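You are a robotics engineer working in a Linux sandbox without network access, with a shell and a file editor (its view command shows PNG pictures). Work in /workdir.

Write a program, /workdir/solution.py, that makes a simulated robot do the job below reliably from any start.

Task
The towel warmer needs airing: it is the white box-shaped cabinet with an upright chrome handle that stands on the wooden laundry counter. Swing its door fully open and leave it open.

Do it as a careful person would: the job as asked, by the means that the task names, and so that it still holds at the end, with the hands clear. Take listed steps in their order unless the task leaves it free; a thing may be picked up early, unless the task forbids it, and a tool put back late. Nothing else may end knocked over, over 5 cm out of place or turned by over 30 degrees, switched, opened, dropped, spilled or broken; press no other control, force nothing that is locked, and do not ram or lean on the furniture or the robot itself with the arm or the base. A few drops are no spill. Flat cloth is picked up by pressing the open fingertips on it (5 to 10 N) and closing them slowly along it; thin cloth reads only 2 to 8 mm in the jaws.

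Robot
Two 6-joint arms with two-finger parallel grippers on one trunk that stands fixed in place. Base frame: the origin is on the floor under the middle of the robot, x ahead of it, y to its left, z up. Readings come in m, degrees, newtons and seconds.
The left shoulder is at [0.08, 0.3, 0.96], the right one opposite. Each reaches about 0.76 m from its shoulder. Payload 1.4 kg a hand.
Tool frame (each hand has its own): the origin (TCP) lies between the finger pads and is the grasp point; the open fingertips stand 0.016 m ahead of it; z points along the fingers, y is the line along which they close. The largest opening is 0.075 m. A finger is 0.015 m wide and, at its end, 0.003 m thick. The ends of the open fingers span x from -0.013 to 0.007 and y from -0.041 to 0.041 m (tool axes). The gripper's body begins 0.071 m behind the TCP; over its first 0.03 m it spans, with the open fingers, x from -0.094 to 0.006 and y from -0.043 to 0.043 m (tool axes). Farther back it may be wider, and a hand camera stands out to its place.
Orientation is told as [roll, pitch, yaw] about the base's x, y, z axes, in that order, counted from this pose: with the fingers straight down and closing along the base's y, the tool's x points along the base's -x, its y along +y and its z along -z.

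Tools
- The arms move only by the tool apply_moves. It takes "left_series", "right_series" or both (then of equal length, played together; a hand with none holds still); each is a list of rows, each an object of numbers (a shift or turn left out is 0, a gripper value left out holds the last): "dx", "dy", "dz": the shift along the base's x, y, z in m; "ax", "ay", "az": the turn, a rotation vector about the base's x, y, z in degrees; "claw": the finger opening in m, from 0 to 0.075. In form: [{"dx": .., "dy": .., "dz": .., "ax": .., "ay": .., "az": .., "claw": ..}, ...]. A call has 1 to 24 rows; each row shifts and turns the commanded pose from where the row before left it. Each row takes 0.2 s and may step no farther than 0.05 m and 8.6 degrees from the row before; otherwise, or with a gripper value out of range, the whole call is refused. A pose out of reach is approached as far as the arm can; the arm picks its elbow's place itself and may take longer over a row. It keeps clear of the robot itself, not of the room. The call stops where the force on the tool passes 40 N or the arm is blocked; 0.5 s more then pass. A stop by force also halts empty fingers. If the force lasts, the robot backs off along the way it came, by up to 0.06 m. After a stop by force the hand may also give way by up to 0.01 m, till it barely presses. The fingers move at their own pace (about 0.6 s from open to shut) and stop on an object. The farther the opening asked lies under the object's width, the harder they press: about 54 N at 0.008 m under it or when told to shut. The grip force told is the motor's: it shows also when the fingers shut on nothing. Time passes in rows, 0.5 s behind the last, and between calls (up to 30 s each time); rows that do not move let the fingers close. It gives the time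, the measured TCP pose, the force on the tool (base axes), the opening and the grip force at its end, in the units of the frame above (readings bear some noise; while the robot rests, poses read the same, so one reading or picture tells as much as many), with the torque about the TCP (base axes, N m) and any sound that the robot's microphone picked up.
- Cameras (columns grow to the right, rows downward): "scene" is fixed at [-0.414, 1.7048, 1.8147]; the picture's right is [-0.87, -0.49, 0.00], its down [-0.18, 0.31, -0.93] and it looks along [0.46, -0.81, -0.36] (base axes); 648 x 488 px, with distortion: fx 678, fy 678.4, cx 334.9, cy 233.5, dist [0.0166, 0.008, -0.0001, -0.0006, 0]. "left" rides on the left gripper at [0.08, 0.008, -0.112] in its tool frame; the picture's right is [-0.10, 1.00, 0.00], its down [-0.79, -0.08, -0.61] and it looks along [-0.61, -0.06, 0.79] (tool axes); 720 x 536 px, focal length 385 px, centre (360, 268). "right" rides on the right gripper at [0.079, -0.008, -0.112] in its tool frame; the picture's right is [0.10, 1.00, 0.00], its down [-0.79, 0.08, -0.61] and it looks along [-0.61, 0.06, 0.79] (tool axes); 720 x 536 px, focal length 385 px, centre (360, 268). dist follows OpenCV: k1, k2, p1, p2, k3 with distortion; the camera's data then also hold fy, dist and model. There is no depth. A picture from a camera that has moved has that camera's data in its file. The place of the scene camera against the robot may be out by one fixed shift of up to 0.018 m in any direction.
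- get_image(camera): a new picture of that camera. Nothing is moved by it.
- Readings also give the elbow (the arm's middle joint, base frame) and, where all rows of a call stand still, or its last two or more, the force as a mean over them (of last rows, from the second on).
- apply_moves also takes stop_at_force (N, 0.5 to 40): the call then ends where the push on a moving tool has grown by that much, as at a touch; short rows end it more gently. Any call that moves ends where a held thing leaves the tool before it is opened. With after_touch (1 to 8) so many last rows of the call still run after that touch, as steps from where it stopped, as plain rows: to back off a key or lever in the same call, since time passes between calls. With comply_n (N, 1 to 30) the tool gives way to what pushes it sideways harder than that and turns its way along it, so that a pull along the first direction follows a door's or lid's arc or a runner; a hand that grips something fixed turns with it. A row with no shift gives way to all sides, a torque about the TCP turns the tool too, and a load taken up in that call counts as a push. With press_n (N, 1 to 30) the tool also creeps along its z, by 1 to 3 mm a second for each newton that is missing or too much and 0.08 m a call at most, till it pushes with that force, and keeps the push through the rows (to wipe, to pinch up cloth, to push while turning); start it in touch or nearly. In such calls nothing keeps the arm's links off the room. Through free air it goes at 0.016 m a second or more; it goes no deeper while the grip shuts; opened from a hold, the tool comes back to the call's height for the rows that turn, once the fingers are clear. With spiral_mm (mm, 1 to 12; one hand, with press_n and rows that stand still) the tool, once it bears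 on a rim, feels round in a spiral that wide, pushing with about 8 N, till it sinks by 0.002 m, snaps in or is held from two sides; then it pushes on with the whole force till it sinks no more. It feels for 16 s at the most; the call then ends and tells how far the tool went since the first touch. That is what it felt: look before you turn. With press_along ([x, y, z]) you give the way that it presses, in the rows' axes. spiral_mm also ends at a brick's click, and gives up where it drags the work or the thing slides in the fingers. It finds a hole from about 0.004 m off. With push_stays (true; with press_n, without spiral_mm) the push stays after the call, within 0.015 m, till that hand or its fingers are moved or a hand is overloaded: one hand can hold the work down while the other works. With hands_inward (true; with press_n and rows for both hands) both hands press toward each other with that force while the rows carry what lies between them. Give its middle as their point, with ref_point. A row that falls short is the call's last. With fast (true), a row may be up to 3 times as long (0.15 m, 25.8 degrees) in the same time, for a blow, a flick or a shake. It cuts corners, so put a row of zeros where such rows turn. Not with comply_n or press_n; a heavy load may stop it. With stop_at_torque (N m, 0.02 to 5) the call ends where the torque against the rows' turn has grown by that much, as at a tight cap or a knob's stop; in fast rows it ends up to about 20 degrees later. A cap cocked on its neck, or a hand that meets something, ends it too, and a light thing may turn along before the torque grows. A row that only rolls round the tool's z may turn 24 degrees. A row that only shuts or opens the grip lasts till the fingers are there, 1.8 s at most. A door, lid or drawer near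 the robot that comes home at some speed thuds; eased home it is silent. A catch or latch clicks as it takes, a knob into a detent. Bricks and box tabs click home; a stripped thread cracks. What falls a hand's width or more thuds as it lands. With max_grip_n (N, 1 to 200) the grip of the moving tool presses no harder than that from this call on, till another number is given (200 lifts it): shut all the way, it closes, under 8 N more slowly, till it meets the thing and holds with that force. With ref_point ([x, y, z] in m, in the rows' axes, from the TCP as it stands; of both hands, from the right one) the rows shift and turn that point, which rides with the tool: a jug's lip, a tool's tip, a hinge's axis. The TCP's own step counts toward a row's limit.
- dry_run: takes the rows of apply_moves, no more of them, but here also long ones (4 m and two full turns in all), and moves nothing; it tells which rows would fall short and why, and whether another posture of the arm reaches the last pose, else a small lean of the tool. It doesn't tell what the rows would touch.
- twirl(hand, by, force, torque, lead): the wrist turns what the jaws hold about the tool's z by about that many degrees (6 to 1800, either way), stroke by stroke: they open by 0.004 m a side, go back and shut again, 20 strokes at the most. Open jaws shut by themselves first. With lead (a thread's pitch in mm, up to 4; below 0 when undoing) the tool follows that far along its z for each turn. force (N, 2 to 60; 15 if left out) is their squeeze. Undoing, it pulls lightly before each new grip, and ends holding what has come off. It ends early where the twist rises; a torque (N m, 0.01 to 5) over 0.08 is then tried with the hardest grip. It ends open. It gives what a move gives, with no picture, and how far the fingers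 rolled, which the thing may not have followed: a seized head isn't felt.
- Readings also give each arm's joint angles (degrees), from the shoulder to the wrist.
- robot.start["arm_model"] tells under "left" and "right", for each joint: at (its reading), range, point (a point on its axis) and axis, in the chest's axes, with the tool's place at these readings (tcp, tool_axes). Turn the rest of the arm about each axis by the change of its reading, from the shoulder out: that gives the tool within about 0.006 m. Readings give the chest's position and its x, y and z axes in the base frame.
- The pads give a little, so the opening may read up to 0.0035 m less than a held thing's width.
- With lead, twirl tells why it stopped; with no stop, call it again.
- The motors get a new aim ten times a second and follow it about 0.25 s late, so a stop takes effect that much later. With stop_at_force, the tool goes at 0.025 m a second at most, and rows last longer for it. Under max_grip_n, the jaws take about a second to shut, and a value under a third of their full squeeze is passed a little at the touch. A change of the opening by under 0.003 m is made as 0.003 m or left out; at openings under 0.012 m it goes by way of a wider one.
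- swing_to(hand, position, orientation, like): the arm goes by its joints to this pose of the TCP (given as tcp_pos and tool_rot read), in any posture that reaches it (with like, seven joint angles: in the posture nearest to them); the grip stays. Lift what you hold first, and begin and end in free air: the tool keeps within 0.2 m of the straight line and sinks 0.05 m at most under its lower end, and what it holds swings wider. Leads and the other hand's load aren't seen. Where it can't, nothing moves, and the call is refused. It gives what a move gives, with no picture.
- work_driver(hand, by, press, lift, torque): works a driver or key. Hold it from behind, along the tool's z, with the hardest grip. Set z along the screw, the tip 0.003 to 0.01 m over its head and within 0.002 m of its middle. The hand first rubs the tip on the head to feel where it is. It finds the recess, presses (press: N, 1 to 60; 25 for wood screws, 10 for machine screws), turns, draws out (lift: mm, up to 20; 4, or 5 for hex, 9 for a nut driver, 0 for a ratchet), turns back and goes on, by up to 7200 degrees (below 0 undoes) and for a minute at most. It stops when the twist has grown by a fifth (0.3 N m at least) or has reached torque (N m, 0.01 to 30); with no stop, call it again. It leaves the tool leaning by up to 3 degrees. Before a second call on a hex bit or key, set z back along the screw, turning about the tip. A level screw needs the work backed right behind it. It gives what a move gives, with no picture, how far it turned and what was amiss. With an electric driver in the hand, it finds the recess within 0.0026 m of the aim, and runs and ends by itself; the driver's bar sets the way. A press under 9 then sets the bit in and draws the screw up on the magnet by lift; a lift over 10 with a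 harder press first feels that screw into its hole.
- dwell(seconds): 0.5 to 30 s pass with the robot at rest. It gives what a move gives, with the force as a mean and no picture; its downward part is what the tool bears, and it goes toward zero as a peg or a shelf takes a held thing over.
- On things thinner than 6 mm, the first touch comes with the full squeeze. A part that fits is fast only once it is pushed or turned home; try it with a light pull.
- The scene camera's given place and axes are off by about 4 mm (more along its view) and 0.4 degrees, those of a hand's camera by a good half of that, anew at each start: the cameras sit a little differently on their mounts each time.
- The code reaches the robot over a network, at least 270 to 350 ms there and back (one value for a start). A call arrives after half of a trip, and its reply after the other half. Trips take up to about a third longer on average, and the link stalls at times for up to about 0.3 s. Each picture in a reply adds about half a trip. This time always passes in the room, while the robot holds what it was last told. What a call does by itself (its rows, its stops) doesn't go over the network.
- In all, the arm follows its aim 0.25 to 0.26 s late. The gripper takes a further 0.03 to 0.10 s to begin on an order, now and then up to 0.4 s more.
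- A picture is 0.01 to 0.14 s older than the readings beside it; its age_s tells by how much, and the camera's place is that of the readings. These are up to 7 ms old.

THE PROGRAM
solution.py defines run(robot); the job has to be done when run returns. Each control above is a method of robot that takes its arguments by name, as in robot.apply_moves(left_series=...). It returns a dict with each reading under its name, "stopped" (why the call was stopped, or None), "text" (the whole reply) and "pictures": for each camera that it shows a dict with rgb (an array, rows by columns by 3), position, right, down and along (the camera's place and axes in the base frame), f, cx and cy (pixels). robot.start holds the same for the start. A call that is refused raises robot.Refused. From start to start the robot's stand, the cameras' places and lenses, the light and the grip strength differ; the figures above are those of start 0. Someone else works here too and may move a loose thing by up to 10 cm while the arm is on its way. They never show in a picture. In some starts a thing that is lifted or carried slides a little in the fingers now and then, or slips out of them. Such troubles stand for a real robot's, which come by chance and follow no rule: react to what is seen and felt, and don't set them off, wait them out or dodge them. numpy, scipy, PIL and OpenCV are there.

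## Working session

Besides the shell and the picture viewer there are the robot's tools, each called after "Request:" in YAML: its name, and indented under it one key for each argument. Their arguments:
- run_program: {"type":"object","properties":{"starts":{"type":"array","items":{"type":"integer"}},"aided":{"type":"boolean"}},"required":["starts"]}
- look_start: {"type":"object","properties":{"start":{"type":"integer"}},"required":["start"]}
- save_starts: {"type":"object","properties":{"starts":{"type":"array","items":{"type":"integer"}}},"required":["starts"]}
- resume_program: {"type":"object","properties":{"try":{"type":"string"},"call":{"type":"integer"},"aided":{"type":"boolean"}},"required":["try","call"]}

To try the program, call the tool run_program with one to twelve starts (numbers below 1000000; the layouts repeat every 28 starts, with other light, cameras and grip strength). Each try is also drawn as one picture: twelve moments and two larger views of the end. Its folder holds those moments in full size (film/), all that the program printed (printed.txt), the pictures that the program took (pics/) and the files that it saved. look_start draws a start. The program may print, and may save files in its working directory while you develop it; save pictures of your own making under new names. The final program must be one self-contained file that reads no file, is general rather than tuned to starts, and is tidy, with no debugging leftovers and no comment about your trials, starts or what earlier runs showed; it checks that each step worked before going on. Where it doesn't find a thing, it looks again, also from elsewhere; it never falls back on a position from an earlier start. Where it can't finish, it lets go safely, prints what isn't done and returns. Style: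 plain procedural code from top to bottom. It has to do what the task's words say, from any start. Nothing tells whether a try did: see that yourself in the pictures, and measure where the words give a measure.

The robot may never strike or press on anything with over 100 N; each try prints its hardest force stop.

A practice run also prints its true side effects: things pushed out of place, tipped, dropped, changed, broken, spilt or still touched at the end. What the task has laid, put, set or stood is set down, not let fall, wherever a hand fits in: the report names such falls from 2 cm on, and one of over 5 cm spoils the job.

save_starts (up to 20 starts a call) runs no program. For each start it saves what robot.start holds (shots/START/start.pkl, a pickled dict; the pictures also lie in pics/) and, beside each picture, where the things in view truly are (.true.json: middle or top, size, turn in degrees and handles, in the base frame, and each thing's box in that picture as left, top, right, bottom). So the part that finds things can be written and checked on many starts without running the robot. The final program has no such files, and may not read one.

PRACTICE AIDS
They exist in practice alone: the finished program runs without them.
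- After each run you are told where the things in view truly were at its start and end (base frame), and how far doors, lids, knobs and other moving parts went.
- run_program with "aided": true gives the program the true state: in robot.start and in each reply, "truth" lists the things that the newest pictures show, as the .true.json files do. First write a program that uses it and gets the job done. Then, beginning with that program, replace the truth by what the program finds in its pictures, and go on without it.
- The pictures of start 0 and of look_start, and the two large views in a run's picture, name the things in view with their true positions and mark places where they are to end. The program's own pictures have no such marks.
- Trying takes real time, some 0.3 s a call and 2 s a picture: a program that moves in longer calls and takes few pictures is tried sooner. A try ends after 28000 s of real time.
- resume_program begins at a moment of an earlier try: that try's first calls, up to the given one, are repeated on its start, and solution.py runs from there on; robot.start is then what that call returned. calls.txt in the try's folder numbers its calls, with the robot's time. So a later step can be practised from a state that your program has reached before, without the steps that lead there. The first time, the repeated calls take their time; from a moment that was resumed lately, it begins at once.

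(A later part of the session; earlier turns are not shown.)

Request:
run_program:
  starts: [1012,1013,1014,1015,1016,1017,1018,1019,1020,1021,1022,1023]

```text
start 1012: the program ran to its end; ended at 91 s after 52 calls; force stops 0; side effects: none; picture: runs/022_start1012/film.png
truly, at the start (base frame, m): towel warmer door middle [0.747, -0.253, 1.079], turned to 0.0 degrees (shut 0.0, open 110.0); towel warmer switch middle [0.642, -0.359, 0.914], turned to -7.0 degrees (shut -7.0, open 7.0); bath salt crystal middle [0.683, -0.111, 0.884], turned 82.0 degrees; bath salt crystal middle [0.712, -0.075, 0.883], turned 68.0 degrees; pegs drawer middle [0.717, -0.272, 0.744], slid to 0.0 (shut 0.0, open 0.37); bath salt crystal middle [0.741, -0.051, 0.884], turned 55.0 degrees; blue flannel middle [0.326, -0.621, 0.948], its own corners [[0.323, -0.843, 0.948], [0.538, -0.631, 0.95], [0.33, -0.41, 0.949], [0.115, -0.622, 0.949]], 100% lying open; table ironing board middle [0.296, -0.652, 0.912], turned -135.0 degrees; capsules drawer middle [0.363, -0.625, 0.744], slid to 0.0 (shut 0.0, open 0.37)
truly, at the end (base frame, m): towel warmer door middle [0.783, 0.088, 1.079], turned to 110.0 degrees (shut 0.0, open 110.0); towel warmer switch middle [0.642, -0.359, 0.914], turned to -7.0 degrees (shut -7.0, open 7.0); blue flannel middle [0.326, -0.621, 0.948], its own corners [[0.323, -0.843, 0.948], [0.538, -0.631, 0.95], [0.33, -0.41, 0.949], [0.115, -0.622, 0.949]], 100% lying open; table ironing board middle [0.296, -0.652, 0.912], turned -135.0 degrees; bath salt crystal middle [0.683, -0.111, 0.884], turned 82.0 degrees; bath salt crystal middle [0.706, -0.139, 0.883], turned 84.0 degrees
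truly, parts that move: towel warmer door turns from 0 (shut) to 110 (open) degrees: 0 at the start, 0 to 110 on the way, 110 at the end; towel warmer switch turns from -7 (shut) to 7 (open) degrees: -7 at the start, -7 to -7 on the way, -7 at the end; pegs drawer slides from 0 (shut) to 370 (open) mm: 0 at the start, 0 to 0 on the way, 0 at the end; capsules drawer slides from 0 (shut) to 370 (open) mm: 0 at the start, 0 to 0 on the way, 0 at the end; tumble dryer start button slides from 0 (shut) to 2 (open) mm: -0 at the start, -0 to -0 on the way, -0 at the end
The towel warmer's door stands at its stop, about 110 degrees open, and the hands are clear.

start 1013: the program ran to its end; ended at 83 s after 47 calls; force stops 0; side effects: none; picture: runs/022_start1013/film.png
truly, at the start (base frame, m): towel warmer door middle [0.747, -0.183, 1.079], turned to 0.0 degrees (shut 0.0, open 110.0); blue flannel middle [0.33, -0.554, 0.948], its own corners [[0.322, -0.776, 0.948], [0.542, -0.569, 0.95], [0.339, -0.348, 0.961], [0.119, -0.551, 0.949]], 100% lying open; table ironing board middle [0.299, -0.585, 0.912], turned -136.0 degrees; capsules drawer middle [0.363, -0.554, 0.744], slid to 0.0 (shut 0.0, open 0.37); iron heat dial middle [0.47, -0.774, 0.959], turned to 0.0 degrees (shut 0.0, open 270.0); iron middle [0.481, -0.764, 0.956], turned -135.0 degrees
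truly, at the end (base frame, m): towel warmer door middle [0.783, 0.159, 1.079], turned to 110.0 degrees (shut 0.0, open 110.0); blue flannel middle [0.33, -0.554, 0.948], its own corners [[0.322, -0.776, 0.948], [0.542, -0.569, 0.95], [0.339, -0.348, 0.961], [0.119, -0.551, 0.949]], 100% lying open; table ironing board middle [0.299, -0.585, 0.912], turned -136.0 degrees; towel warmer switch middle [0.642, -0.288, 0.914], turned to -7.0 degrees (shut -7.0, open 7.0); capsules drawer middle [0.363, -0.554, 0.744], slid to 0.0 (shut 0.0, open 0.37)
truly, parts that move: towel warmer door turns from 0 (shut) to 110 (open) degrees: 0 at the start, 0 to 110 on the way, 110 at the end; capsules drawer slides from 0 (shut) to 370 (open) mm: 0 at the start, 0 to 0 on the way, 0 at the end; iron heat dial turns from 0 (shut) to 270 (open) degrees: 0 at the start, 0 to 0 on the way, 0 at the end; towel warmer switch turns from -7 (shut) to 7 (open) degrees: -7 at the start, -7 to -7 on the way, -7 at the end; pegs drawer slides from 0 (shut) to 370 (open) mm: 0 at the start, 0 to 0 on the way, 0 at the end; tumble dryer start button slides from 0 (shut) to 2 (open) mm: -0 at the start, -0 to -0 on the way, -0 at the end
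The towel warmer's door stands at its stop, about 110 degrees open, and the hands are clear.

start 1014: the program ran to its end; ended at 90 s after 51 calls; force stops 0; side effects: none; picture: runs/022_start1014/film.png
truly, at the start (base frame, m): towel warmer door middle [0.818, -0.253, 1.079], turned to 0.0 degrees (shut 0.0, open 110.0); blue flannel middle [0.396, -0.621, 0.948], its own corners [[0.394, -0.843, 0.948], [0.609, -0.631, 0.95], [0.401, -0.41, 0.949], [0.185, -0.622, 0.949]], 100% lying open; table ironing board middle [0.366, -0.652, 0.912], turned -135.0 degrees; capsules drawer middle [0.434, -0.625, 0.744], slid to 0.0 (shut 0.0, open 0.37); towel warmer switch middle [0.712, -0.359, 0.914], turned to -7.0 degrees (shut -7.0, open 7.0)
truly, at the end (base frame, m): towel warmer door middle [0.854, 0.088, 1.079], turned to 110.0 degrees (shut 0.0, open 110.0); blue flannel middle [0.396, -0.621, 0.948], its own corners [[0.394, -0.843, 0.948], [0.609, -0.631, 0.95], [0.401, -0.41, 0.949], [0.185, -0.622, 0.949]], 100% lying open; table ironing board middle [0.366, -0.652, 0.912], turned -135.0 degrees; towel warmer switch middle [0.712, -0.359, 0.914], turned to -7.0 degrees (shut -7.0, open 7.0)
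truly, parts that move: towel warmer door turns from 0 (shut) to 110 (open) degrees: 0 at the start, 0 to 110 on the way, 110 at the end; capsules drawer slides from 0 (shut) to 370 (open) mm: 0 at the start, 0 to 0 on the way, 0 at the end; towel warmer switch turns from -7 (shut) to 7 (open) degrees: -7 at the start, -7 to -7 on the way, -7 at the end; pegs drawer slides from 0 (shut) to 370 (open) mm: 0 at the start, 0 to 0 on the way, 0 at the end; tumble dryer start button slides from 0 (shut) to 2 (open) mm: -0 at the start, -0 to -0 on the way, -0 at the end; tumble dryer power button slides from 0 (shut) to 2 (open) mm: -0 at the start, -0 to -0 on the way, -0 at the end
The towel warmer's door stands at its stop, about 110 degrees open, and the hands are clear.

start 1015: the program ran to its end; ended at 85 s after 48 calls; force stops 0; side effects: none; picture: runs/022_start1015/film.png
truly, at the start (base frame, m): towel warmer door middle [0.747, -0.253, 1.079], turned to 0.0 degrees (shut 0.0, open 110.0); towel warmer switch middle [0.642, -0.359, 0.914], turned to -7.0 degrees (shut -7.0, open 7.0); bath salt crystal middle [0.683, -0.111, 0.884], turned 82.0 degrees; bath salt crystal middle [0.706, -0.139, 0.883], turned 84.0 degrees; bath salt crystal middle [0.712, -0.075, 0.883], turned 68.0 degrees; pegs drawer middle [0.717, -0.272, 0.744], slid to 0.0 (shut 0.0, open 0.37); bath salt crystal middle [0.74, -0.102, 0.883], turned 96.0 degrees; bath salt crystal middle [0.741, -0.051, 0.884], turned 55.0 degrees; bath salt crystal middle [0.769, -0.077, 0.883], turned 74.0 degrees; blue flannel middle [0.326, -0.621, 0.948], its own corners [[0.323, -0.843, 0.948], [0.538, -0.631, 0.95], [0.33, -0.41, 0.949], [0.115, -0.622, 0.949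]], 100% lying open; table ironing board middle [0.296, -0.652, 0.912], turned -135.0 degrees; capsules drawer middle [0.363, -0.625, 0.744], slid to 0.0 (shut 0.0, open 0.37)
truly, at the end (base frame, m): towel warmer door middle [0.783, 0.088, 1.079], turned to 110.0 degrees (shut 0.0, open 110.0); towel warmer switch middle [0.642, -0.359, 0.914], turned to -7.0 degrees (shut -7.0, open 7.0); blue flannel middle [0.326, -0.621, 0.948], its own corners [[0.323, -0.843, 0.948], [0.538, -0.631, 0.95], [0.33, -0.41, 0.949], [0.115, -0.622, 0.949]], 100% lying open; table ironing board middle [0.296, -0.652, 0.912], turned -135.0 degrees; bath salt crystal middle [0.683, -0.111, 0.884], turned 82.0 degrees; bath salt crystal middle [0.706, -0.139, 0.883], turned 84.0 degrees
truly, parts that move: towel warmer door turns from 0 (shut) to 110 (open) degrees: 0 at the start, 0 to 110 on the way, 110 at the end; towel warmer switch turns from -7 (shut) to 7 (open) degrees: -7 at the start, -7 to -7 on the way, -7 at the end; pegs drawer slides from 0 (shut) to 370 (open) mm: 0 at the start, 0 to 0 on the way, 0 at the end; capsules drawer slides from 0 (shut) to 370 (open) mm: 0 at the start, 0 to 0 on the way, 0 at the end
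The towel warmer's door stands at its stop, about 109 degrees open, and the hands are clear.

start 1016: the program ran to its end; ended at 89 s after 49 calls; force stops 0; side effects: none; picture: runs/022_start1016/film.png
truly, at the start (base frame, m): towel warmer door middle [0.782, -0.218, 1.079], turned to 0.0 degrees (shut 0.0, open 110.0); blue flannel middle [0.361, -0.586, 0.948], its own corners [[0.359, -0.808, 0.948], [0.574, -0.596, 0.95], [0.365, -0.375, 0.949], [0.15, -0.587, 0.949]], 100% lying open; table ironing board middle [0.331, -0.617, 0.912], turned -135.0 degrees; capsules drawer middle [0.399, -0.59, 0.744], slid to 0.0 (shut 0.0, open 0.37); towel warmer switch middle [0.677, -0.324, 0.914], turned to -7.0 degrees (shut -7.0, open 7.0)
truly, at the end (base frame, m): towel warmer door middle [0.819, 0.123, 1.079], turned to 110.0 degrees (shut 0.0, open 110.0); blue flannel middle [0.361, -0.586, 0.948], its own corners [[0.359, -0.808, 0.948], [0.574, -0.596, 0.95], [0.365, -0.375, 0.949], [0.15, -0.587, 0.949]], 100% lying open; table ironing board middle [0.331, -0.617, 0.912], turned -135.0 degrees; towel warmer switch middle [0.677, -0.324, 0.914], turned to -7.0 degrees (shut -7.0, open 7.0)
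truly, parts that move: towel warmer door turns from 0 (shut) to 110 (open) degrees: 0 at the start, 0 to 110 on the way, 110 at the end; capsules drawer slides from 0 (shut) to 370 (open) mm: 0 at the start, 0 to 0 on the way, 0 at the end; towel warmer switch turns from -7 (shut) to 7 (open) degrees: -7 at the start, -7 to -7 on the way, -7 at the end; pegs drawer slides from 0 (shut) to 370 (open) mm: 0 at the start, 0 to 0 on the way, 0 at the end
The towel warmer's door stands at its stop, about 110 degrees open, and the hands are clear.

start 1017: the program ran to its end; ended at 88 s after 49 calls; force stops 0; side effects: none; picture: runs/022_start1017/film.png
truly, at the start (base frame, m): towel warmer door middle [0.747, -0.253, 1.079], turned to 0.0 degrees (shut 0.0, open 110.0); towel warmer switch middle [0.642, -0.359, 0.914], turned to -7.0 degrees (shut -7.0, open 7.0); bath salt crystal middle [0.683, -0.111, 0.884], turned 82.0 degrees; pegs drawer middle [0.717, -0.272, 0.744], slid to 0.0 (shut 0.0, open 0.37); bath salt crystal middle [0.741, -0.051, 0.884], turned 55.0 degrees; blue flannel middle [0.326, -0.621, 0.948], its own corners [[0.323, -0.843, 0.948], [0.538, -0.631, 0.95], [0.33, -0.41, 0.949], [0.115, -0.622, 0.949]], 100% lying open; table ironing board middle [0.296, -0.652, 0.912], turned -135.0 degrees; capsules drawer middle [0.363, -0.625, 0.744], slid to 0.0 (shut 0.0, open 0.37)
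truly, at the end (base frame, m): towel warmer door middle [0.783, 0.088, 1.079], turned to 110.0 degrees (shut 0.0, open 110.0); towel warmer switch middle [0.642, -0.359, 0.914], turned to -7.0 degrees (shut -7.0, open 7.0); blue flannel middle [0.326, -0.621, 0.948], its own corners [[0.323, -0.843, 0.948], [0.538, -0.631, 0.95], [0.33, -0.41, 0.949], [0.115, -0.622, 0.949]], 100% lying open; table ironing board middle [0.296, -0.652, 0.912], turned -135.0 degrees; bath salt crystal middle [0.683, -0.111, 0.884], turned 82.0 degrees; bath salt crystal middle [0.706, -0.139, 0.883], turned 84.0 degrees
truly, parts that move: towel warmer door turns from 0 (shut) to 110 (open) degrees: 0 at the start, 0 to 110 on the way, 110 at the end; towel warmer switch turns from -7 (shut) to 7 (open) degrees: -7 at the start, -7 to -7 on the way, -7 at the end; pegs drawer slides from 0 (shut) to 370 (open) mm: 0 at the start, 0 to 0 on the way, 0 at the end; capsules drawer slides from 0 (shut) to 370 (open) mm: 0 at the start, 0 to 0 on the way, 0 at the end; tumble dryer start button slides from 0 (shut) to 2 (open) mm: -0 at the start, -0 to -0 on the way, -0 at the end; tumble dryer power button slides from 0 (shut) to 2 (open) mm: -0 at the start, -0 to -0 on the way, -0 at the end; tumble dryer program dial turns from 0 (shut) to 315 (open) degrees: -0 at the start, -0 to -0 on the way, -0 at the end
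The towel warmer's door stands at its stop, about 110 degrees open, and the hands are clear.

start 1018: the program ran to its end; ended at 87 s after 47 calls; force stops 0; side effects: none; picture: runs/022_start1018/film.png
truly, at the start (base frame, m): towel warmer door middle [0.782, -0.147, 1.079], turned to 0.0 degrees (shut 0.0, open 110.0); blue flannel middle [0.361, -0.515, 0.948], its own corners [[0.359, -0.737, 0.948], [0.574, -0.525, 0.95], [0.365, -0.305, 0.949], [0.15, -0.516, 0.949]], 100% lying open; table ironing board middle [0.331, -0.546, 0.912], turned -135.0 degrees; capsules drawer middle [0.399, -0.519, 0.744], slid to 0.0 (shut 0.0, open 0.37); iron heat dial middle [0.506, -0.739, 0.959], turned to 0.0 degrees (shut 0.0, open 270.0); iron middle [0.516, -0.728, 0.956], turned -135.0 degrees
truly, at the end (base frame, m): towel warmer door middle [0.819, 0.194, 1.079], turned to 110.0 degrees (shut 0.0, open 110.0); blue flannel middle [0.361, -0.515, 0.948], its own corners [[0.359, -0.737, 0.948], [0.574, -0.525, 0.95], [0.365, -0.305, 0.949], [0.15, -0.516, 0.949]], 100% lying open; table ironing board middle [0.331, -0.546, 0.912], turned -135.0 degrees; towel warmer switch middle [0.677, -0.253, 0.914], turned to -7.0 degrees (shut -7.0, open 7.0); capsules drawer middle [0.399, -0.519, 0.744], slid to 0.0 (shut 0.0, open 0.37)
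truly, parts that move: towel warmer door turns from 0 (shut) to 110 (open) degrees: 0 at the start, 0 to 110 on the way, 110 at the end; capsules drawer slides from 0 (shut) to 370 (open) mm: 0 at the start, 0 to 0 on the way, 0 at the end; iron heat dial turns from 0 (shut) to 270 (open) degrees: 0 at the start, 0 to 0 on the way, 0 at the end; towel warmer switch turns from -7 (shut) to 7 (open) degrees: -7 at the start, -7 to -7 on the way, -7 at the end; pegs drawer slides from 0 (shut) to 370 (open) mm: 0 at the start, 0 to 0 on the way, 0 at the end; tumble dryer start button slides from 0 (shut) to 2 (open) mm: -0 at the start, -0 to -0 on the way, -0 at the end
The towel warmer's door stands at its stop, about 109 degrees open, and the hands are clear.

start 1019: the program ran to its end; ended at 92 s after 52 calls; force stops 0; side effects: none; picture: runs/022_start1019/film.png
truly, at the start (base frame, m): towel warmer door middle [0.747, -0.253, 1.079], turned to 0.0 degrees (shut 0.0, open 110.0); towel warmer switch middle [0.642, -0.359, 0.914], turned to -7.0 degrees (shut -7.0, open 7.0); bath salt crystal middle [0.683, -0.111, 0.884], turned 82.0 degrees; bath salt crystal middle [0.706, -0.139, 0.883], turned 84.0 degrees; bath salt crystal middle [0.712, -0.075, 0.883], turned 68.0 degrees; pegs drawer middle [0.717, -0.272, 0.744], slid to 0.0 (shut 0.0, open 0.37); bath salt crystal middle [0.74, -0.102, 0.883], turned 96.0 degrees; bath salt crystal middle [0.741, -0.051, 0.884], turned 55.0 degrees; blue flannel middle [0.326, -0.621, 0.948], its own corners [[0.323, -0.843, 0.948], [0.538, -0.631, 0.95], [0.33, -0.41, 0.949], [0.115, -0.622, 0.949]], 100% lying open; bath salt crystal middle [0.769, -0.077, 0.883], turned 74.0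 degrees; table ironing board middle [0.296, -0.652, 0.912], turned -135.0 degrees; capsules drawer middle [0.363, -0.625, 0.744], slid to 0.0 (shut 0.0, open 0.37)
truly, at the end (base frame, m): towel warmer door middle [0.783, 0.088, 1.079], turned to 110.0 degrees (shut 0.0, open 110.0); towel warmer switch middle [0.642, -0.359, 0.914], turned to -7.0 degrees (shut -7.0, open 7.0); blue flannel middle [0.326, -0.621, 0.948], its own corners [[0.323, -0.843, 0.948], [0.538, -0.631, 0.95], [0.33, -0.41, 0.949], [0.115, -0.622, 0.949]], 100% lying open; table ironing board middle [0.296, -0.652, 0.912], turned -135.0 degrees; bath salt crystal middle [0.683, -0.111, 0.884], turned 82.0 degrees; bath salt crystal middle [0.706, -0.139, 0.883], turned 84.0 degrees
truly, parts that move: towel warmer door turns from 0 (shut) to 110 (open) degrees: 0 at the start, 0 to 110 on the way, 110 at the end; towel warmer switch turns from -7 (shut) to 7 (open) degrees: -7 at the start, -7 to -7 on the way, -7 at the end; pegs drawer slides from 0 (shut) to 370 (open) mm: 0 at the start, 0 to 0 on the way, 0 at the end; capsules drawer slides from 0 (shut) to 370 (open) mm: 0 at the start, 0 to 0 on the way, 0 at the end; tumble dryer start button slides from 0 (shut) to 2 (open) mm: -0 at the start, -0 to -0 on the way, -0 at the end
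The towel warmer's door stands at its stop, about 111 degrees open, and the hands are clear.

start 1020: the program ran to its end; ended at 91 s after 52 calls; force stops 0; side effects: none; picture: runs/022_start1020/film.png
truly, at the start (base frame, m): towel warmer door middle [0.782, -0.147, 1.079], turned to 0.0 degrees (shut 0.0, open 110.0); blue flannel middle [0.361, -0.515, 0.948], its own corners [[0.359, -0.737, 0.948], [0.574, -0.525, 0.95], [0.364, -0.306, 0.949], [0.15, -0.516, 0.949]], 100% lying open; table ironing board middle [0.331, -0.546, 0.912], turned -135.0 degrees; capsules drawer middle [0.399, -0.519, 0.744], slid to 0.0 (shut 0.0, open 0.37); iron heat dial middle [0.506, -0.739, 0.959], turned to 0.0 degrees (shut 0.0, open 270.0); iron middle [0.516, -0.728, 0.956], turned -135.0 degrees
truly, at the end (base frame, m): towel warmer door middle [0.819, 0.194, 1.079], turned to 110.0 degrees (shut 0.0, open 110.0); blue flannel middle [0.361, -0.515, 0.948], its own corners [[0.359, -0.737, 0.948], [0.574, -0.525, 0.95], [0.364, -0.306, 0.949], [0.15, -0.516, 0.949]], 100% lying open; table ironing board middle [0.331, -0.546, 0.912], turned -135.0 degrees; towel warmer switch middle [0.677, -0.253, 0.914], turned to -7.0 degrees (shut -7.0, open 7.0); capsules drawer middle [0.399, -0.519, 0.744], slid to 0.0 (shut 0.0, open 0.37)
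truly, parts that move: towel warmer door turns from 0 (shut) to 110 (open) degrees: 0 at the start, 0 to 110 on the way, 110 at the end; capsules drawer slides from 0 (shut) to 370 (open) mm: 0 at the start, 0 to 0 on the way, 0 at the end; iron heat dial turns from 0 (shut) to 270 (open) degrees: 0 at the start, 0 to 0 on the way, 0 at the end; towel warmer switch turns from -7 (shut) to 7 (open) degrees: -7 at the start, -7 to -7 on the way, -7 at the end; pegs drawer slides from 0 (shut) to 370 (open) mm: 0 at the start, 0 to 0 on the way, 0 at the end; tumble dryer start button slides from 0 (shut) to 2 (open) mm: -0 at the start, -0 to -0 on the way, -0 at the end
The towel warmer's door stands at its stop, about 109 degrees open, and the hands are clear.

start 1021: the program ran to its end; ended at 86 s after 49 calls; force stops 0; side effects: none; picture: runs/022_start1021/film.png
truly, at the start (base frame, m): towel warmer door middle [0.747, -0.253, 1.079], turned to 0.0 degrees (shut 0.0, open 110.0); towel warmer switch middle [0.642, -0.359, 0.914], turned to -7.0 degrees (shut -7.0, open 7.0); pegs drawer middle [0.717, -0.272, 0.744], slid to 0.0 (shut 0.0, open 0.37); blue flannel middle [0.326, -0.621, 0.948], its own corners [[0.323, -0.843, 0.948], [0.538, -0.631, 0.95], [0.33, -0.41, 0.949], [0.115, -0.622, 0.949]], 100% lying open; table ironing board middle [0.296, -0.652, 0.912], turned -135.0 degrees; capsules drawer middle [0.363, -0.625, 0.744], slid to 0.0 (shut 0.0, open 0.37)
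truly, at the end (base frame, m): towel warmer door middle [0.783, 0.088, 1.079], turned to 110.0 degrees (shut 0.0, open 110.0); towel warmer switch middle [0.642, -0.359, 0.914], turned to -7.0 degrees (shut -7.0, open 7.0); blue flannel middle [0.326, -0.621, 0.948], its own corners [[0.323, -0.843, 0.948], [0.538, -0.631, 0.95], [0.33, -0.41, 0.949], [0.115, -0.622, 0.949]], 100% lying open; table ironing board middle [0.296, -0.652, 0.912], turned -135.0 degrees; bath salt crystal middle [0.683, -0.111, 0.884], turned 82.0 degrees; bath salt crystal middle [0.706, -0.139, 0.883], turned 84.0 degrees
truly, parts that move: towel warmer door turns from 0 (shut) to 110 (open) degrees: 0 at the start, 0 to 110 on the way, 110 at the end; towel warmer switch turns from -7 (shut) to 7 (open) degrees: -7 at the start, -7 to -7 on the way, -7 at the end; pegs drawer slides from 0 (shut) to 370 (open) mm: 0 at the start, 0 to 0 on the way, 0 at the end; capsules drawer slides from 0 (shut) to 370 (open) mm: 0 at the start, 0 to 0 on the way, 0 at the end; tumble dryer start button slides from 0 (shut) to 2 (open) mm: -0 at the start, -0 to -0 on the way, -0 at the end; tumble dryer power button slides from 0 (shut) to 2 (open) mm: -0 at the start, -0 to -0 on the way, -0 at the end; tumble dryer program dial turns from 0 (shut) to 315 (open) degrees: -0 at the start, -0 to -0 on the way, -0 at the end
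The towel warmer's door stands at its stop, about 110 degrees open, and the hands are clear.

start 1022: the program ran to its end; ended at 83 s after 47 calls; force stops 0; side effects: none; picture: runs/022_start1022/film.png
truly, at the start (base frame, m): towel warmer door middle [0.782, -0.147, 1.079], turned to 0.0 degrees (shut 0.0, open 110.0); blue flannel middle [0.363, -0.518, 0.948], its own corners [[0.358, -0.739, 0.948], [0.576, -0.53, 0.95], [0.371, -0.309, 0.95], [0.152, -0.516, 0.949]], 100% lying open; table ironing board middle [0.333, -0.548, 0.912], turned -136.0 degrees; capsules drawer middle [0.399, -0.519, 0.744], slid to 0.0 (shut 0.0, open 0.37); iron heat dial middle [0.506, -0.739, 0.959], turned to 0.0 degrees (shut 0.0, open 270.0); iron middle [0.516, -0.728, 0.956], turned -135.0 degrees
truly, at the end (base frame, m): towel warmer door middle [0.819, 0.194, 1.079], turned to 110.0 degrees (shut 0.0, open 110.0); blue flannel middle [0.363, -0.518, 0.948], its own corners [[0.358, -0.739, 0.948], [0.576, -0.53, 0.95], [0.371, -0.309, 0.95], [0.152, -0.516, 0.949]], 100% lying open; table ironing board middle [0.333, -0.548, 0.912], turned -136.0 degrees; towel warmer switch middle [0.677, -0.253, 0.914], turned to -7.0 degrees (shut -7.0, open 7.0); capsules drawer middle [0.399, -0.519, 0.744], slid to 0.0 (shut 0.0, open 0.37)
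truly, parts that move: towel warmer door turns from 0 (shut) to 110 (open) degrees: 0 at the start, 0 to 110 on the way, 110 at the end; capsules drawer slides from 0 (shut) to 370 (open) mm: 0 at the start, 0 to 0 on the way, 0 at the end; iron heat dial turns from 0 (shut) to 270 (open) degrees: 0 at the start, 0 to 0 on the way, 0 at the end; towel warmer switch turns from -7 (shut) to 7 (open) degrees: -7 at the start, -7 to -7 on the way, -7 at the end; pegs drawer slides from 0 (shut) to 370 (open) mm: 0 at the start, 0 to 0 on the way, 0 at the end; tumble dryer start button slides from 0 (shut) to 2 (open) mm: -0 at the start, -0 to -0 on the way, -0 at the end
The towel warmer's door stands at its stop, about 111 degrees open, and the hands are clear.

start 1023: the program ran to its end; ended at 87 s after 48 calls; force stops 0; side effects: none; picture: runs/022_start1023/film.png
truly, at the start (base frame, m): towel warmer door middle [0.782, -0.147, 1.079], turned to 0.0 degrees (shut 0.0, open 110.0); blue flannel middle [0.361, -0.515, 0.948], its own corners [[0.359, -0.737, 0.948], [0.574, -0.525, 0.95], [0.365, -0.305, 0.949], [0.15, -0.516, 0.949]], 100% lying open; table ironing board middle [0.331, -0.546, 0.912], turned -135.0 degrees; capsules drawer middle [0.399, -0.519, 0.744], slid to 0.0 (shut 0.0, open 0.37); iron heat dial middle [0.506, -0.739, 0.959], turned to 0.0 degrees (shut 0.0, open 270.0); iron middle [0.516, -0.728, 0.956], turned -135.0 degrees
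truly, at the end (base frame, m): towel warmer door middle [0.819, 0.194, 1.079], turned to 110.0 degrees (shut 0.0, open 110.0); blue flannel middle [0.361, -0.515, 0.948], its own corners [[0.359, -0.737, 0.948], [0.574, -0.525, 0.95], [0.365, -0.305, 0.949], [0.15, -0.516, 0.949]], 100% lying open; table ironing board middle [0.331, -0.546, 0.912], turned -135.0 degrees; towel warmer switch middle [0.677, -0.253, 0.914], turned to -7.0 degrees (shut -7.0, open 7.0); capsules drawer middle [0.399, -0.519, 0.744], slid to 0.0 (shut 0.0, open 0.37)
truly, parts that move: towel warmer door turns from 0 (shut) to 110 (open) degrees: 0 at the start, 0 to 110 on the way, 110 at the end; capsules drawer slides from 0 (shut) to 370 (open) mm: 0 at the start, 0 to 0 on the way, 0 at the end; iron heat dial turns from 0 (shut) to 270 (open) degrees: 0 at the start, 0 to 0 on the way, 0 at the end; towel warmer switch turns from -7 (shut) to 7 (open) degrees: -7 at the start, -7 to -7 on the way, -7 at the end; pegs drawer slides from 0 (shut) to 370 (open) mm: 0 at the start, 0 to 0 on the way, 0 at the end; tumble dryer start button slides from 0 (shut) to 2 (open) mm: -0 at the start, -0 to -0 on the way, -0 at the end
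The towel warmer's door stands at its stop, about 109 degrees open, and the hands are clear.
```

```bash
cd /workdir && md5sum solution.py main.py && wc -l solution.py && cat solution.py && ls runs | tail -15
```

```text
8967fb4523cb2f7759e7699cce9aa268  solution.py
8967fb4523cb2f7759e7699cce9aa268  main.py
424 solution.py
"""Swings the towel warmer's door fully open.

The warmer is found by fitting its edges to pictures. The right hand pulls the door ajar by the handle and pushes it
on from behind, and the left hand pushes it to its stop. After each step the door's angle is measured in a picture.

A door's pose is [x, y, z of the handle's middle, heading from the hinge to the free edge, two tilts], in m and degrees.
"""
import cv2
import numpy as np
from scipy.spatial.transform import Rotation

# The warmer, in the axes of its door: x from the hinge to the free edge, y inward, z up from the handle's middle.
DOOR_BOX = np.array([[0.0015, 0.0, -0.1375], [0.415, 0.029, 0.138]])
BODY_BOX = np.array([[0.0, 0.02, -0.188], [0.4175, 0.31, 0.14]])
ROUNDING = 0.008
GRIP = np.array([0.383, -0.040, 0.0])
BOW = [(0.0, 0.05), (-0.022, 0.05), (-0.037, 0.035), (-0.0405, 0.012)]
BAR_RADIUS, ROSETTE_RADIUS = 0.0042, 0.0097
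LOGO = np.array([[x, 0, 0.1] for x in np.linspace(0.113, 0.176, 8)])
PLAIN = np.array([[x, 0, z] for x in np.linspace(0.04, 0.33, 8) for z in np.linspace(-0.105, 0.065, 5)]
                 + [[x, 0, 0.105] for x in (0.05, 0.25, 0.31, 0.37)])

# The poses searched for the warmer (handle in the right hand's reach), and how far a hand's camera may be off in angle.
SEARCH_MIDDLE = np.array([0.62, -0.2, 1.08, 230, 0, 0])
SEARCH_SPREAD = np.array([0.3, 0.45, 0.1, 45, 0, 0])
HAND_TILT = 9

# Door angles: where each step should leave the door, and the least that has to be seen after it.
AJAR, LEAST_AJAR = 29, 23
HALF_OPEN, LEAST_HALF_OPEN = 78, 68
FULLY_OPEN, LEAST_FULLY_OPEN = 110, 105
FEEL_FROM, FEEL_TO, FEEL_STEP = 101, 118, 0.6

# How far the pushing hand falls behind its command at the end stop, and how often a step is tried.
STALL_LAG = 0.006
ATTEMPTS = 4

# The fingers' headings counted from the shut door's (90 is square on to its face), chosen to suit the wrists' range.
GRASP_HEADING, RIGHT_PUSH_HEADING, LEFT_PUSH_HEADING = 110, 175, 140

# Hand poses as TCP, heading of the fingers and their dip below level.
REST = {'right': ([0.34, -0.28, 1.06], 0, 25), 'left': ([0.34, 0.28, 1.06], 0, 25)}
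LOOKOUTS = [('scene', REST['right']), ('right', ([0.33, -0.2, 1.12], -15, 20)),
            ('scene', REST['right']), ('right', REST['right']), ('right', ([0.33, -0.3, 1.12], 20, 20))]
FINGERS_DOWN = np.diag([-1.0, 1.0, -1.0])


# The warmer's shape

def rod(start, end, count, face_a, face_b, radius):
    """Samples of a rounded edge: point, direction, the normals of its two faces, radius."""
    along = (end - start) / np.linalg.norm(end - start)
    return [np.r_[start + (end - start) * (k + 0.5) / count, along, face_a, face_b, radius] for k in range(count)]


def box_edges(box, counts):
    inner = box + [[ROUNDING], [-ROUNDING]]
    samples = []
    for axis, count in enumerate(counts):
        a, b = (axis + 1) % 3, (axis + 2) % 3
        for i, j in np.ndindex(2, 2):
            ends = inner.copy()
            ends[:, a], ends[:, b] = inner[i, a], inner[j, b]
            samples += rod(*ends, count, (2 * i - 1) * np.eye(3)[a], (2 * j - 1) * np.eye(3)[b], ROUNDING)
    return samples


def handle_edges():
    bow = np.array([[GRIP[0], y, z] for y, z in BOW + [(y, -z) for y, z in BOW[::-1]]])
    samples = []
    for side in ([1, 0, 0], [-1, 0, 0]):
        for start, end in zip(bow, bow[1:]):
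            samples += rod(start, end, 2, side, side, BAR_RADIUS)
    for foot in bow[[0, -1]]:
        for angle in np.radians(range(0, 360, 45)):
            out = np.array([np.cos(angle), 0, np.sin(angle)])
            samples.append(np.r_[foot + ROSETTE_RADIUS * out, np.cross(out, [0, 1, 0]), out, out, 0])
    return samples


DOOR = np.array(box_edges(DOOR_BOX, (16, 0, 12)) + handle_edges())
BODY = np.array(box_edges(BODY_BOX, (12, 12, 12)))
SHUT_CABINET = np.r_[DOOR[DOOR[:, 1] < 0.01], BODY[(BODY[:, 1] > 0.035) | (BODY[:, 2] < DOOR_BOX[0, 2])]]


def attitude(pose):
    return Rotation.from_euler('zxy', pose[..., 3:], degrees=True)


def swung(pose, angle):
    """The door's pose after it has opened by this angle."""
    opened = pose - [0, 0, 0, angle, 0, 0]
    opened[:3] += attitude(opened).apply(GRIP) - attitude(pose).apply(GRIP)
    return opened


def place(shut, angle, point):
    """Where a point in the door's axes lies when the door stands at this angle."""
    door = swung(shut, angle)
    return door[:3] + attitude(door).apply(point - GRIP)


# Fitting the shape to a picture

def edge_view(picture, on_hand):
    """Adds to a picture the distance to its edges, by their direction, and which pixels show the room."""
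    rgb = picture['rgb']
    bright = max(float(np.percentile(rgb, 90)), 1)
    light = 400 * np.log(cv2.GaussianBlur(rgb.astype(np.float32), (0, 0), 1.1) + 0.25 * bright)
    gx, gy = cv2.Sobel(light, cv2.CV_32F, 1, 0), cv2.Sobel(light, cv2.CV_32F, 0, 1)
    channel = np.argmax(gx ** 2 + gy ** 2, axis=2)[..., None]
    gx, gy = (np.take_along_axis(g, channel, 2)[..., 0] for g in (gx, gy))
    seen = np.ones(gx.shape, bool)
    if on_hand:
        dark = cv2.morphologyEx(np.uint8(rgb.max(axis=2) < 0.4 * bright), cv2.MORPH_OPEN, np.ones((5, 5)))
        dark[int(0.8 * len(dark)):] = 1
        parts = cv2.connectedComponents(dark)[1]
        gripper = parts == parts[-1, 0]
        seen = cv2.dilate(np.uint8(gripper), np.ones((11, 11))) == 0
    seen[[0, -1]] = seen[:, [0, -1]] = False
    edges = seen & (cv2.Canny(np.int16(gx), np.int16(gy), 35, 70, L2gradient=True) > 0)
    darker = np.arctan2(-gy, -gx)
    sets = [edges & (np.cos(darker - k * np.pi / 8) > np.cos(np.radians(20))) for k in range(16)] + [edges]
    gaps = np.array([cv2.distanceTransform(np.uint8(~s), cv2.DIST_L2, 5) for s in sets])
    return dict(picture, seen=seen, gaps=np.minimum(gaps, 1000))


def pixels(view, points):
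    """Row and column of points given in the camera's axes, held within the picture."""
    depth = np.maximum(points[..., 2], 1e-3)
    x, y = np.clip(points[..., 0] / depth, -3, 3), np.clip(points[..., 1] / depth, -3, 3)
    if view.get('dist') is not None:
        k1, k2, p1, p2, k3 = map(float, view['dist'][:5])
        r2 = np.minimum(x * x + y * y, 1)
        scale = 1 + r2 * (k1 + r2 * (k2 + r2 * k3))
        x, y = (x * scale + 2 * p1 * x * y + p2 * (r2 + 2 * x * x),
                y * scale + 2 * p2 * x * y + p1 * (r2 + 2 * y * y))
    rows, columns = view['seen'].shape
    return (np.clip(view.get('fy', view['f']) * y + view['cy'] + 0.5, 0, rows - 1).astype(int),
            np.clip(view['f'] * x + view['cx'] + 0.5, 0, columns - 1).astype(int))


def evidence(view, poses, model, slack):
    """For each pose, the match (0 to 1) and the number in view of outline, handle, logo and plain samples."""
    turns = attitude(poses).as_matrix()
    eye = np.float32((view['position'] - poses[:, None, :3]) @ turns + GRIP)
    to_camera = np.float32(turns.transpose(0, 2, 1) @ np.array([view['right'], view['down'], view['along']]).T)
    point, along, face_a, face_b, radius = np.split(np.float32(model), [3, 6, 9, 12], axis=1)
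    chrome = (face_a == face_b).all(axis=1)
    from_front = eye[..., 1] < 0

    ray = point - eye
    outward = np.cross(along, ray)
    outward /= np.copysign(np.linalg.norm(outward, axis=2), (outward * (face_a + face_b)).sum(axis=2))[..., None]
    row, column = pixels(view, (ray + radius * outward) @ to_camera)
    normal = outward @ to_camera
    way = np.rint(np.arctan2(normal[..., 1], normal[..., 0]) * 8 / np.pi).astype(int)
    # The white cabinet is mostly lighter than what lies behind it; chrome may be lighter or darker.
    gap = np.minimum(view['gaps'][way % 16, row, column],
                     view['gaps'][(way + 8) % 16, row, column] + np.where(chrome, 0, slack))
    match, seen = 1 / (1 + (gap / slack) ** 2), view['seen'][row, column]
    outline = (ray * face_a).sum(axis=2) * (ray * face_b).sum(axis=2) < 0

    logo, plain = (pixels(view, (np.float32(marks) - eye) @ to_camera) for marks in (LOGO, PLAIN))
    kinds = [(match, seen & outline),
             (match, seen & chrome & from_front),
             (1 / (1 + (view['gaps'][16][logo] / max(slack, 2)) ** 2), view['seen'][logo] & from_front),
             (np.minimum(view['gaps'][16][plain] / 5, 1), view['seen'][plain])]
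    counts = np.transpose([shown.sum(axis=1) for _, shown in kinds])
    return np.transpose([(value * shown).sum(axis=1) for value, shown in kinds]) / np.maximum(counts, 1), counts


def scores(view, poses, model, slack):
    """How much better than by chance each pose matches the picture, with edges allowed some pixels of slack."""
    parts = [evidence(view, poses[k:k + 500], model, slack) for k in range(0, len(poses), 500)]
    return np.concatenate([((match - [0.35, 0.35, 0.35, 0.85]) * counts) @ [1, 1, 2, 2] for match, counts in parts])


def evolve(view, model, low, high, count, rng):
    """One search by differential evolution from random poses, with ever less slack: the best score and its pose."""
    size = 120
    poses = rng.uniform(low, high, (count, 6))
    poses = poses[np.argsort(-scores(view, poses, model, 10))[:size]]
    for slack in (10, 6, 4, 2.5, 1.5):
        score = scores(view, poses, model, slack)
        for _ in range(12):
            leaders = poses[np.argsort(-score)[rng.integers(0, size // 4, size)]]
            drift = leaders - poses + rng.permutation(poses) - rng.permutation(poses)
            children = np.clip(poses + rng.uniform(0.2, 0.9, (size, 1)) * drift, low, high)
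            child_score = scores(view, children, model, slack)
            better = child_score > score
            poses[better], score[better] = children[better], child_score[better]
    return score.max(), poses[np.argmax(score)]


def fit(view, model, middle, spread, count):
    """The door's pose within these bounds, or None if the picture doesn't clearly show its outline and handle."""
    rng = np.random.default_rng(0)
    found = [evolve(view, model, middle - spread, middle + spread, count, rng) for _ in range(5)]
    pose = max(found, key=lambda result: result[0])[1]
    match, counts = evidence(view, pose[None], model, 2)
    return pose if (match[0, :2] > [0.65, 0.5]).all() and (counts[0, :2] >= 20).all() else None


def levelled(pose, heading, tcp):
    """A pose seen from a hand, rid of that hand's unread turn: the door is upright and has this heading."""
    upright = np.r_[pose[:3], heading, 0, 0]
    upright[:3] = tcp + (attitude(upright) * attitude(pose).inv()).apply(pose[:3] - tcp)
    return upright


# Moving and looking

def tool_axes(heading, dip):
    return Rotation.from_euler('yz', [dip - 90, heading], degrees=True).as_matrix() @ FINGERS_DOWN


def tool_pose(reading, hand):
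    turn = Rotation.from_euler('xyz', reading[hand + '_tool_rot'], degrees=True)
    return np.array(reading[hand + '_tcp_pos']), turn.as_matrix() @ FINGERS_DOWN


def send(rig, hand, rows):
    """Plays rows on a hand. False if it was stopped; further rows then count from where the tool is."""
    rig['reading'] = rig['robot'].apply_moves(**{hand + '_series': rows})
    if rig['reading']['stopped']:
        rig['aim'][hand] = tool_pose(rig['reading'], hand)
    return not rig['reading']['stopped']


def follow(rig, hand, poses, step, claw=None):
    """Leads a hand through poses (TCP, tool axes) in rows of at most this step. False if it was stopped."""
    rows = []
    last_point, last_axes = rig['aim'][hand]
    for point, axes in poses:
        shift, turn = point - last_point, Rotation.from_matrix(axes @ last_axes.T).as_rotvec(degrees=True)
        count = int(np.ceil(max(np.linalg.norm(shift) / step, np.linalg.norm(turn) / 8, 1)))
        rows += [dict(zip(('dx', 'dy', 'dz', 'ax', 'ay', 'az'), (np.r_[shift, turn] / count).tolist()))] * count
        last_point, last_axes = point, axes
    if claw is not None:
        rows[0] = dict(rows[0], claw=claw)
    for first in range(0, len(rows), 24):
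        if not send(rig, hand, rows[first:first + 24]):
            return False
    rig['aim'][hand] = poses[-1]
    return True


def move(rig, hand, path, step=0.04, claw=None):
    """Leads a hand along a path of (TCP, heading, dip). False if it was stopped."""
    return follow(rig, hand, [(np.array(point), tool_axes(heading, dip)) for point, heading, dip in path], step, claw)


def holds_handle(rig, hand):
    return 0.005 < rig['reading'][hand + '_width'] < 0.025


def withdraw(rig, hand):
    """Lets go of the handle, backs a hand straight away from the door and takes it to its resting place."""
    for _ in range(ATTEMPTS):
        if holds_handle(rig, hand) and not send(rig, hand, [{'claw': 0.036}]):
            continue
        point, axes = rig['aim'][hand]
        if follow(rig, hand, [(point - 0.07 * axes[:, 2], axes)], 0.02) and move(rig, hand, [REST[hand]], claw=0.075):
            # In free air the tool is close to its command, so a wide gap means that the aim has lost track of it.
            point, axes = tool_pose(rig['reading'], hand)
            if np.linalg.norm(point - REST[hand][0]) > 0.01:
                rig['aim'][hand] = point, axes
            return
    raise RuntimeError(f'the {hand} hand cannot get back to its resting place')


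def look(rig, camera, stand):
    """A view from a camera with the right hand at this stand."""
    if not move(rig, 'right', [stand], 0.03, claw=0.075):
        raise RuntimeError('the right hand met something on its way to look')
    return edge_view(rig['robot'].get_image(camera=camera)['pictures'][camera], camera != 'scene')


# The steps

def raise_hands(rig):
    """Lifts both hands over what lies on the counter and draws them in, out of the cameras' way."""
    for hand in REST:
        x, y, z = rig['aim'][hand][0]
        if not move(rig, hand, [([x, y, max(z + 0.02, 1.0)], 0, 72), REST[hand]]):
            raise RuntimeError(f'the {hand} hand met something on its way up')


def find_warmer(rig):
    """The shut door's pose, and up to two sightings (camera, stand, pose as seen) to measure its angle against."""
    shut, sightings = None, []
    for camera, stand in LOOKOUTS:
        tilt = 0 if camera == 'scene' else HAND_TILT
        middle, spread = (SEARCH_MIDDLE, SEARCH_SPREAD) if shut is None else (shut, [0.08, 0.08, 0.08, HAND_TILT, 0, 0])
        pose = fit(look(rig, camera, stand), SHUT_CABINET, middle, np.add(spread, [0, 0, 0, 0, tilt, tilt]), 15000)
        if pose is None:
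            continue
        sightings.append((camera, stand, pose))
        if shut is None or camera == 'scene':
            shut = levelled(pose, pose[3], tool_pose(rig['reading'], 'right')[0])
        if len(sightings) == 2:
            break
    if shut is None:
        raise RuntimeError('the towel warmer was not found')
    return shut, sightings


def door_angle(rig, sightings, expected):
    """How far the door stands open, by the first view that shows it clearly or at least bears out the expected."""
    angles = np.arange(-3, 120, 0.5)
    for camera, stand, shut in sightings * 2:
        view = look(rig, camera, stand)
        poses = np.array([swung(shut, angle) for angle in angles])
        score = scores(view, poses, DOOR, 3)
        best = np.argmax(score)
        rival = score[np.abs(angles - angles[best]) > 6].max()
        outline = evidence(view, poses[[best]], DOOR, 3)[0][0, 0]
        if score[best] > rival + 3 and outline > 0.5:
            return max(angles[best], 0)
        if abs(angles[best] - expected) < 6:
            return expected
    raise RuntimeError('no picture shows how far the door stands open')


def sight_handle(rig, shut, angle, heading):
    """Nears the handle, looking at each halt. The shut door's pose as the right arm has to aim for it, or None."""
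    door, sure = swung(shut, angle), False
    for distance, dip in ((0.14, 15), (0.06, 0), (0.1, 0), (0.075, 8)):
        view = look(rig, 'right', (door[:3] - distance * tool_axes(heading, 0)[:, 2], heading, dip))
        pose = fit(view, SHUT_CABINET if angle < 3 else DOOR, door, np.repeat([0.05, HAND_TILT], 3), 4000)
        if pose is not None:
            door, sure = levelled(pose, door[3], tool_pose(rig['reading'], 'right')[0]), True
            if distance <= 0.1:
                break
    return swung(door, -angle) if sure else None


def pull_ajar(rig, shut, angle):
    """Pulls the door off its catch by the handle. The hand keeps its heading, and the bar turns in the jaws."""
    heading = shut[3] + GRASP_HEADING
    shut = sight_handle(rig, shut, angle, heading)
    if shut is not None:
        handle = place(shut, angle, GRIP)
        approach = [(handle - distance * tool_axes(heading, 0)[:, 2], heading, 0) for distance in (0.055, 0)]
        arc = np.r_[angle + 1, angle + 2, np.linspace(angle + 3, AJAR + 2, 15)]
        pull = [(place(shut, a, GRIP), heading, 0) for a in arc]
        going = move(rig, 'right', approach, 0.015, claw=0.06) and send(rig, 'right', [{'claw': 0}])
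        for stretch in (pull[:3], pull[3:]):
            going = going and holds_handle(rig, 'right') and move(rig, 'right', stretch)
    withdraw(rig, 'right')


def push_half_open(rig, shut, angle):
    """Reaches behind the door's free edge with the right hand's shut fingers and pushes it toward the left arm."""
    heading = shut[3] + RIGHT_PUSH_HEADING
    beside = [(place(shut, angle, [0.485, 0.08, 0.02]), heading - 15, 0)]
    behind = [(place(shut, angle, [0.36, 0.08, 0.02]), heading, 0)]
    push = [(place(shut, a, [0.36, 0.045, 0.02]), heading, 0) for a in np.linspace(angle, HALF_OPEN, 18)]
    if move(rig, 'right', beside, claw=0) and move(rig, 'right', behind, 0.025):
        move(rig, 'right', push)
    withdraw(rig, 'right')


def push_to_stop(rig, shut, angle):
    """Pushes the door on with the left hand, at last in small steps. True if the door was felt to go no farther."""
    heading, spot = shut[3] + LEFT_PUSH_HEADING, [0.365, 0.04, -0.03]
    behind = [(place(shut, angle, [0.46, 0.14, 0]), heading - 5, 10),
              (place(shut, angle, [0.365, 0.09, -0.03]), heading, 0)]
    feel_from = max(FEEL_FROM, angle - 4)
    push = [(place(shut, a, spot), heading, 0) for a in np.linspace(angle - 4, feel_from, 12)]
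    at_stop, lags = False, []
    if move(rig, 'left', behind, claw=0) and move(rig, 'left', push, 0.02):
        # Joint friction hides light touches in the force reading, so the stop is told by the hand falling behind.
        for a in np.arange(feel_from + FEEL_STEP, FEEL_TO, FEEL_STEP):
            point, outward = place(shut, a, spot), attitude(swung(shut, a)).apply([0, -1, 0])
            went_on = move(rig, 'left', [(point, heading, 0)], 0.002)
            lags.append((point - tool_pose(rig['reading'], 'left')[0]) @ outward)
            at_stop = not went_on or lags[-1] - min(lags) > STALL_LAG
            if at_stop:
                break
    withdraw(rig, 'left')
    return at_stop


def open_door(rig):
    """Does the steps in turn, each again while the pictures show that it fell short. Returns the door's last angle."""
    raise_hands(rig)
    shut, sightings = find_warmer(rig)
    angle = 0
    for step, expected, least in ((pull_ajar, AJAR, LEAST_AJAR), (push_half_open, HALF_OPEN, LEAST_HALF_OPEN)):
        for _ in range(ATTEMPTS):
            if angle < least:
                step(rig, shut, angle)
                angle = door_angle(rig, sightings, expected)
        if angle < least:
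            raise RuntimeError(f'it got no farther than {angle:.0f} degrees')
    for _ in range(ATTEMPTS):
        at_stop = push_to_stop(rig, shut, angle)
        angle = door_angle(rig, sightings, FULLY_OPEN)
        if at_stop and angle >= LEAST_FULLY_OPEN:
            return angle
    raise RuntimeError(f'it stands at {angle:.0f} degrees and its end stop was not reached')


def let_go(rig):
    """Withdraws each hand that is still out at the door."""
    for hand in REST:
        if np.linalg.norm(rig['aim'][hand][0] - REST[hand][0]) > 0.13:
            try:
                withdraw(rig, hand)
            except (RuntimeError, rig['robot'].Refused) as trouble:
                print(f'Not done: the {hand} hand may not be clear ({trouble}).')


def run(robot):
    rig = {'robot': robot, 'reading': robot.start, 'aim': {hand: tool_pose(robot.start, hand) for hand in REST}}
    try:
        angle = open_door(rig)
    except (RuntimeError, robot.Refused) as trouble:
        let_go(rig)
        print(f"Not done: the towel warmer's door is not known to be fully open ({trouble}).")
    else:
        print(f"The towel warmer's door stands at its stop, about {angle:.0f} degrees open, and the hands are clear.")
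019_start1009
020_start1009
021_start1009
022_start1012
022_start1013
022_start1014
022_start1015
022_start1016
022_start1017
022_start1018
022_start1019
022_start1020
022_start1021
022_start1022
022_start1023
```

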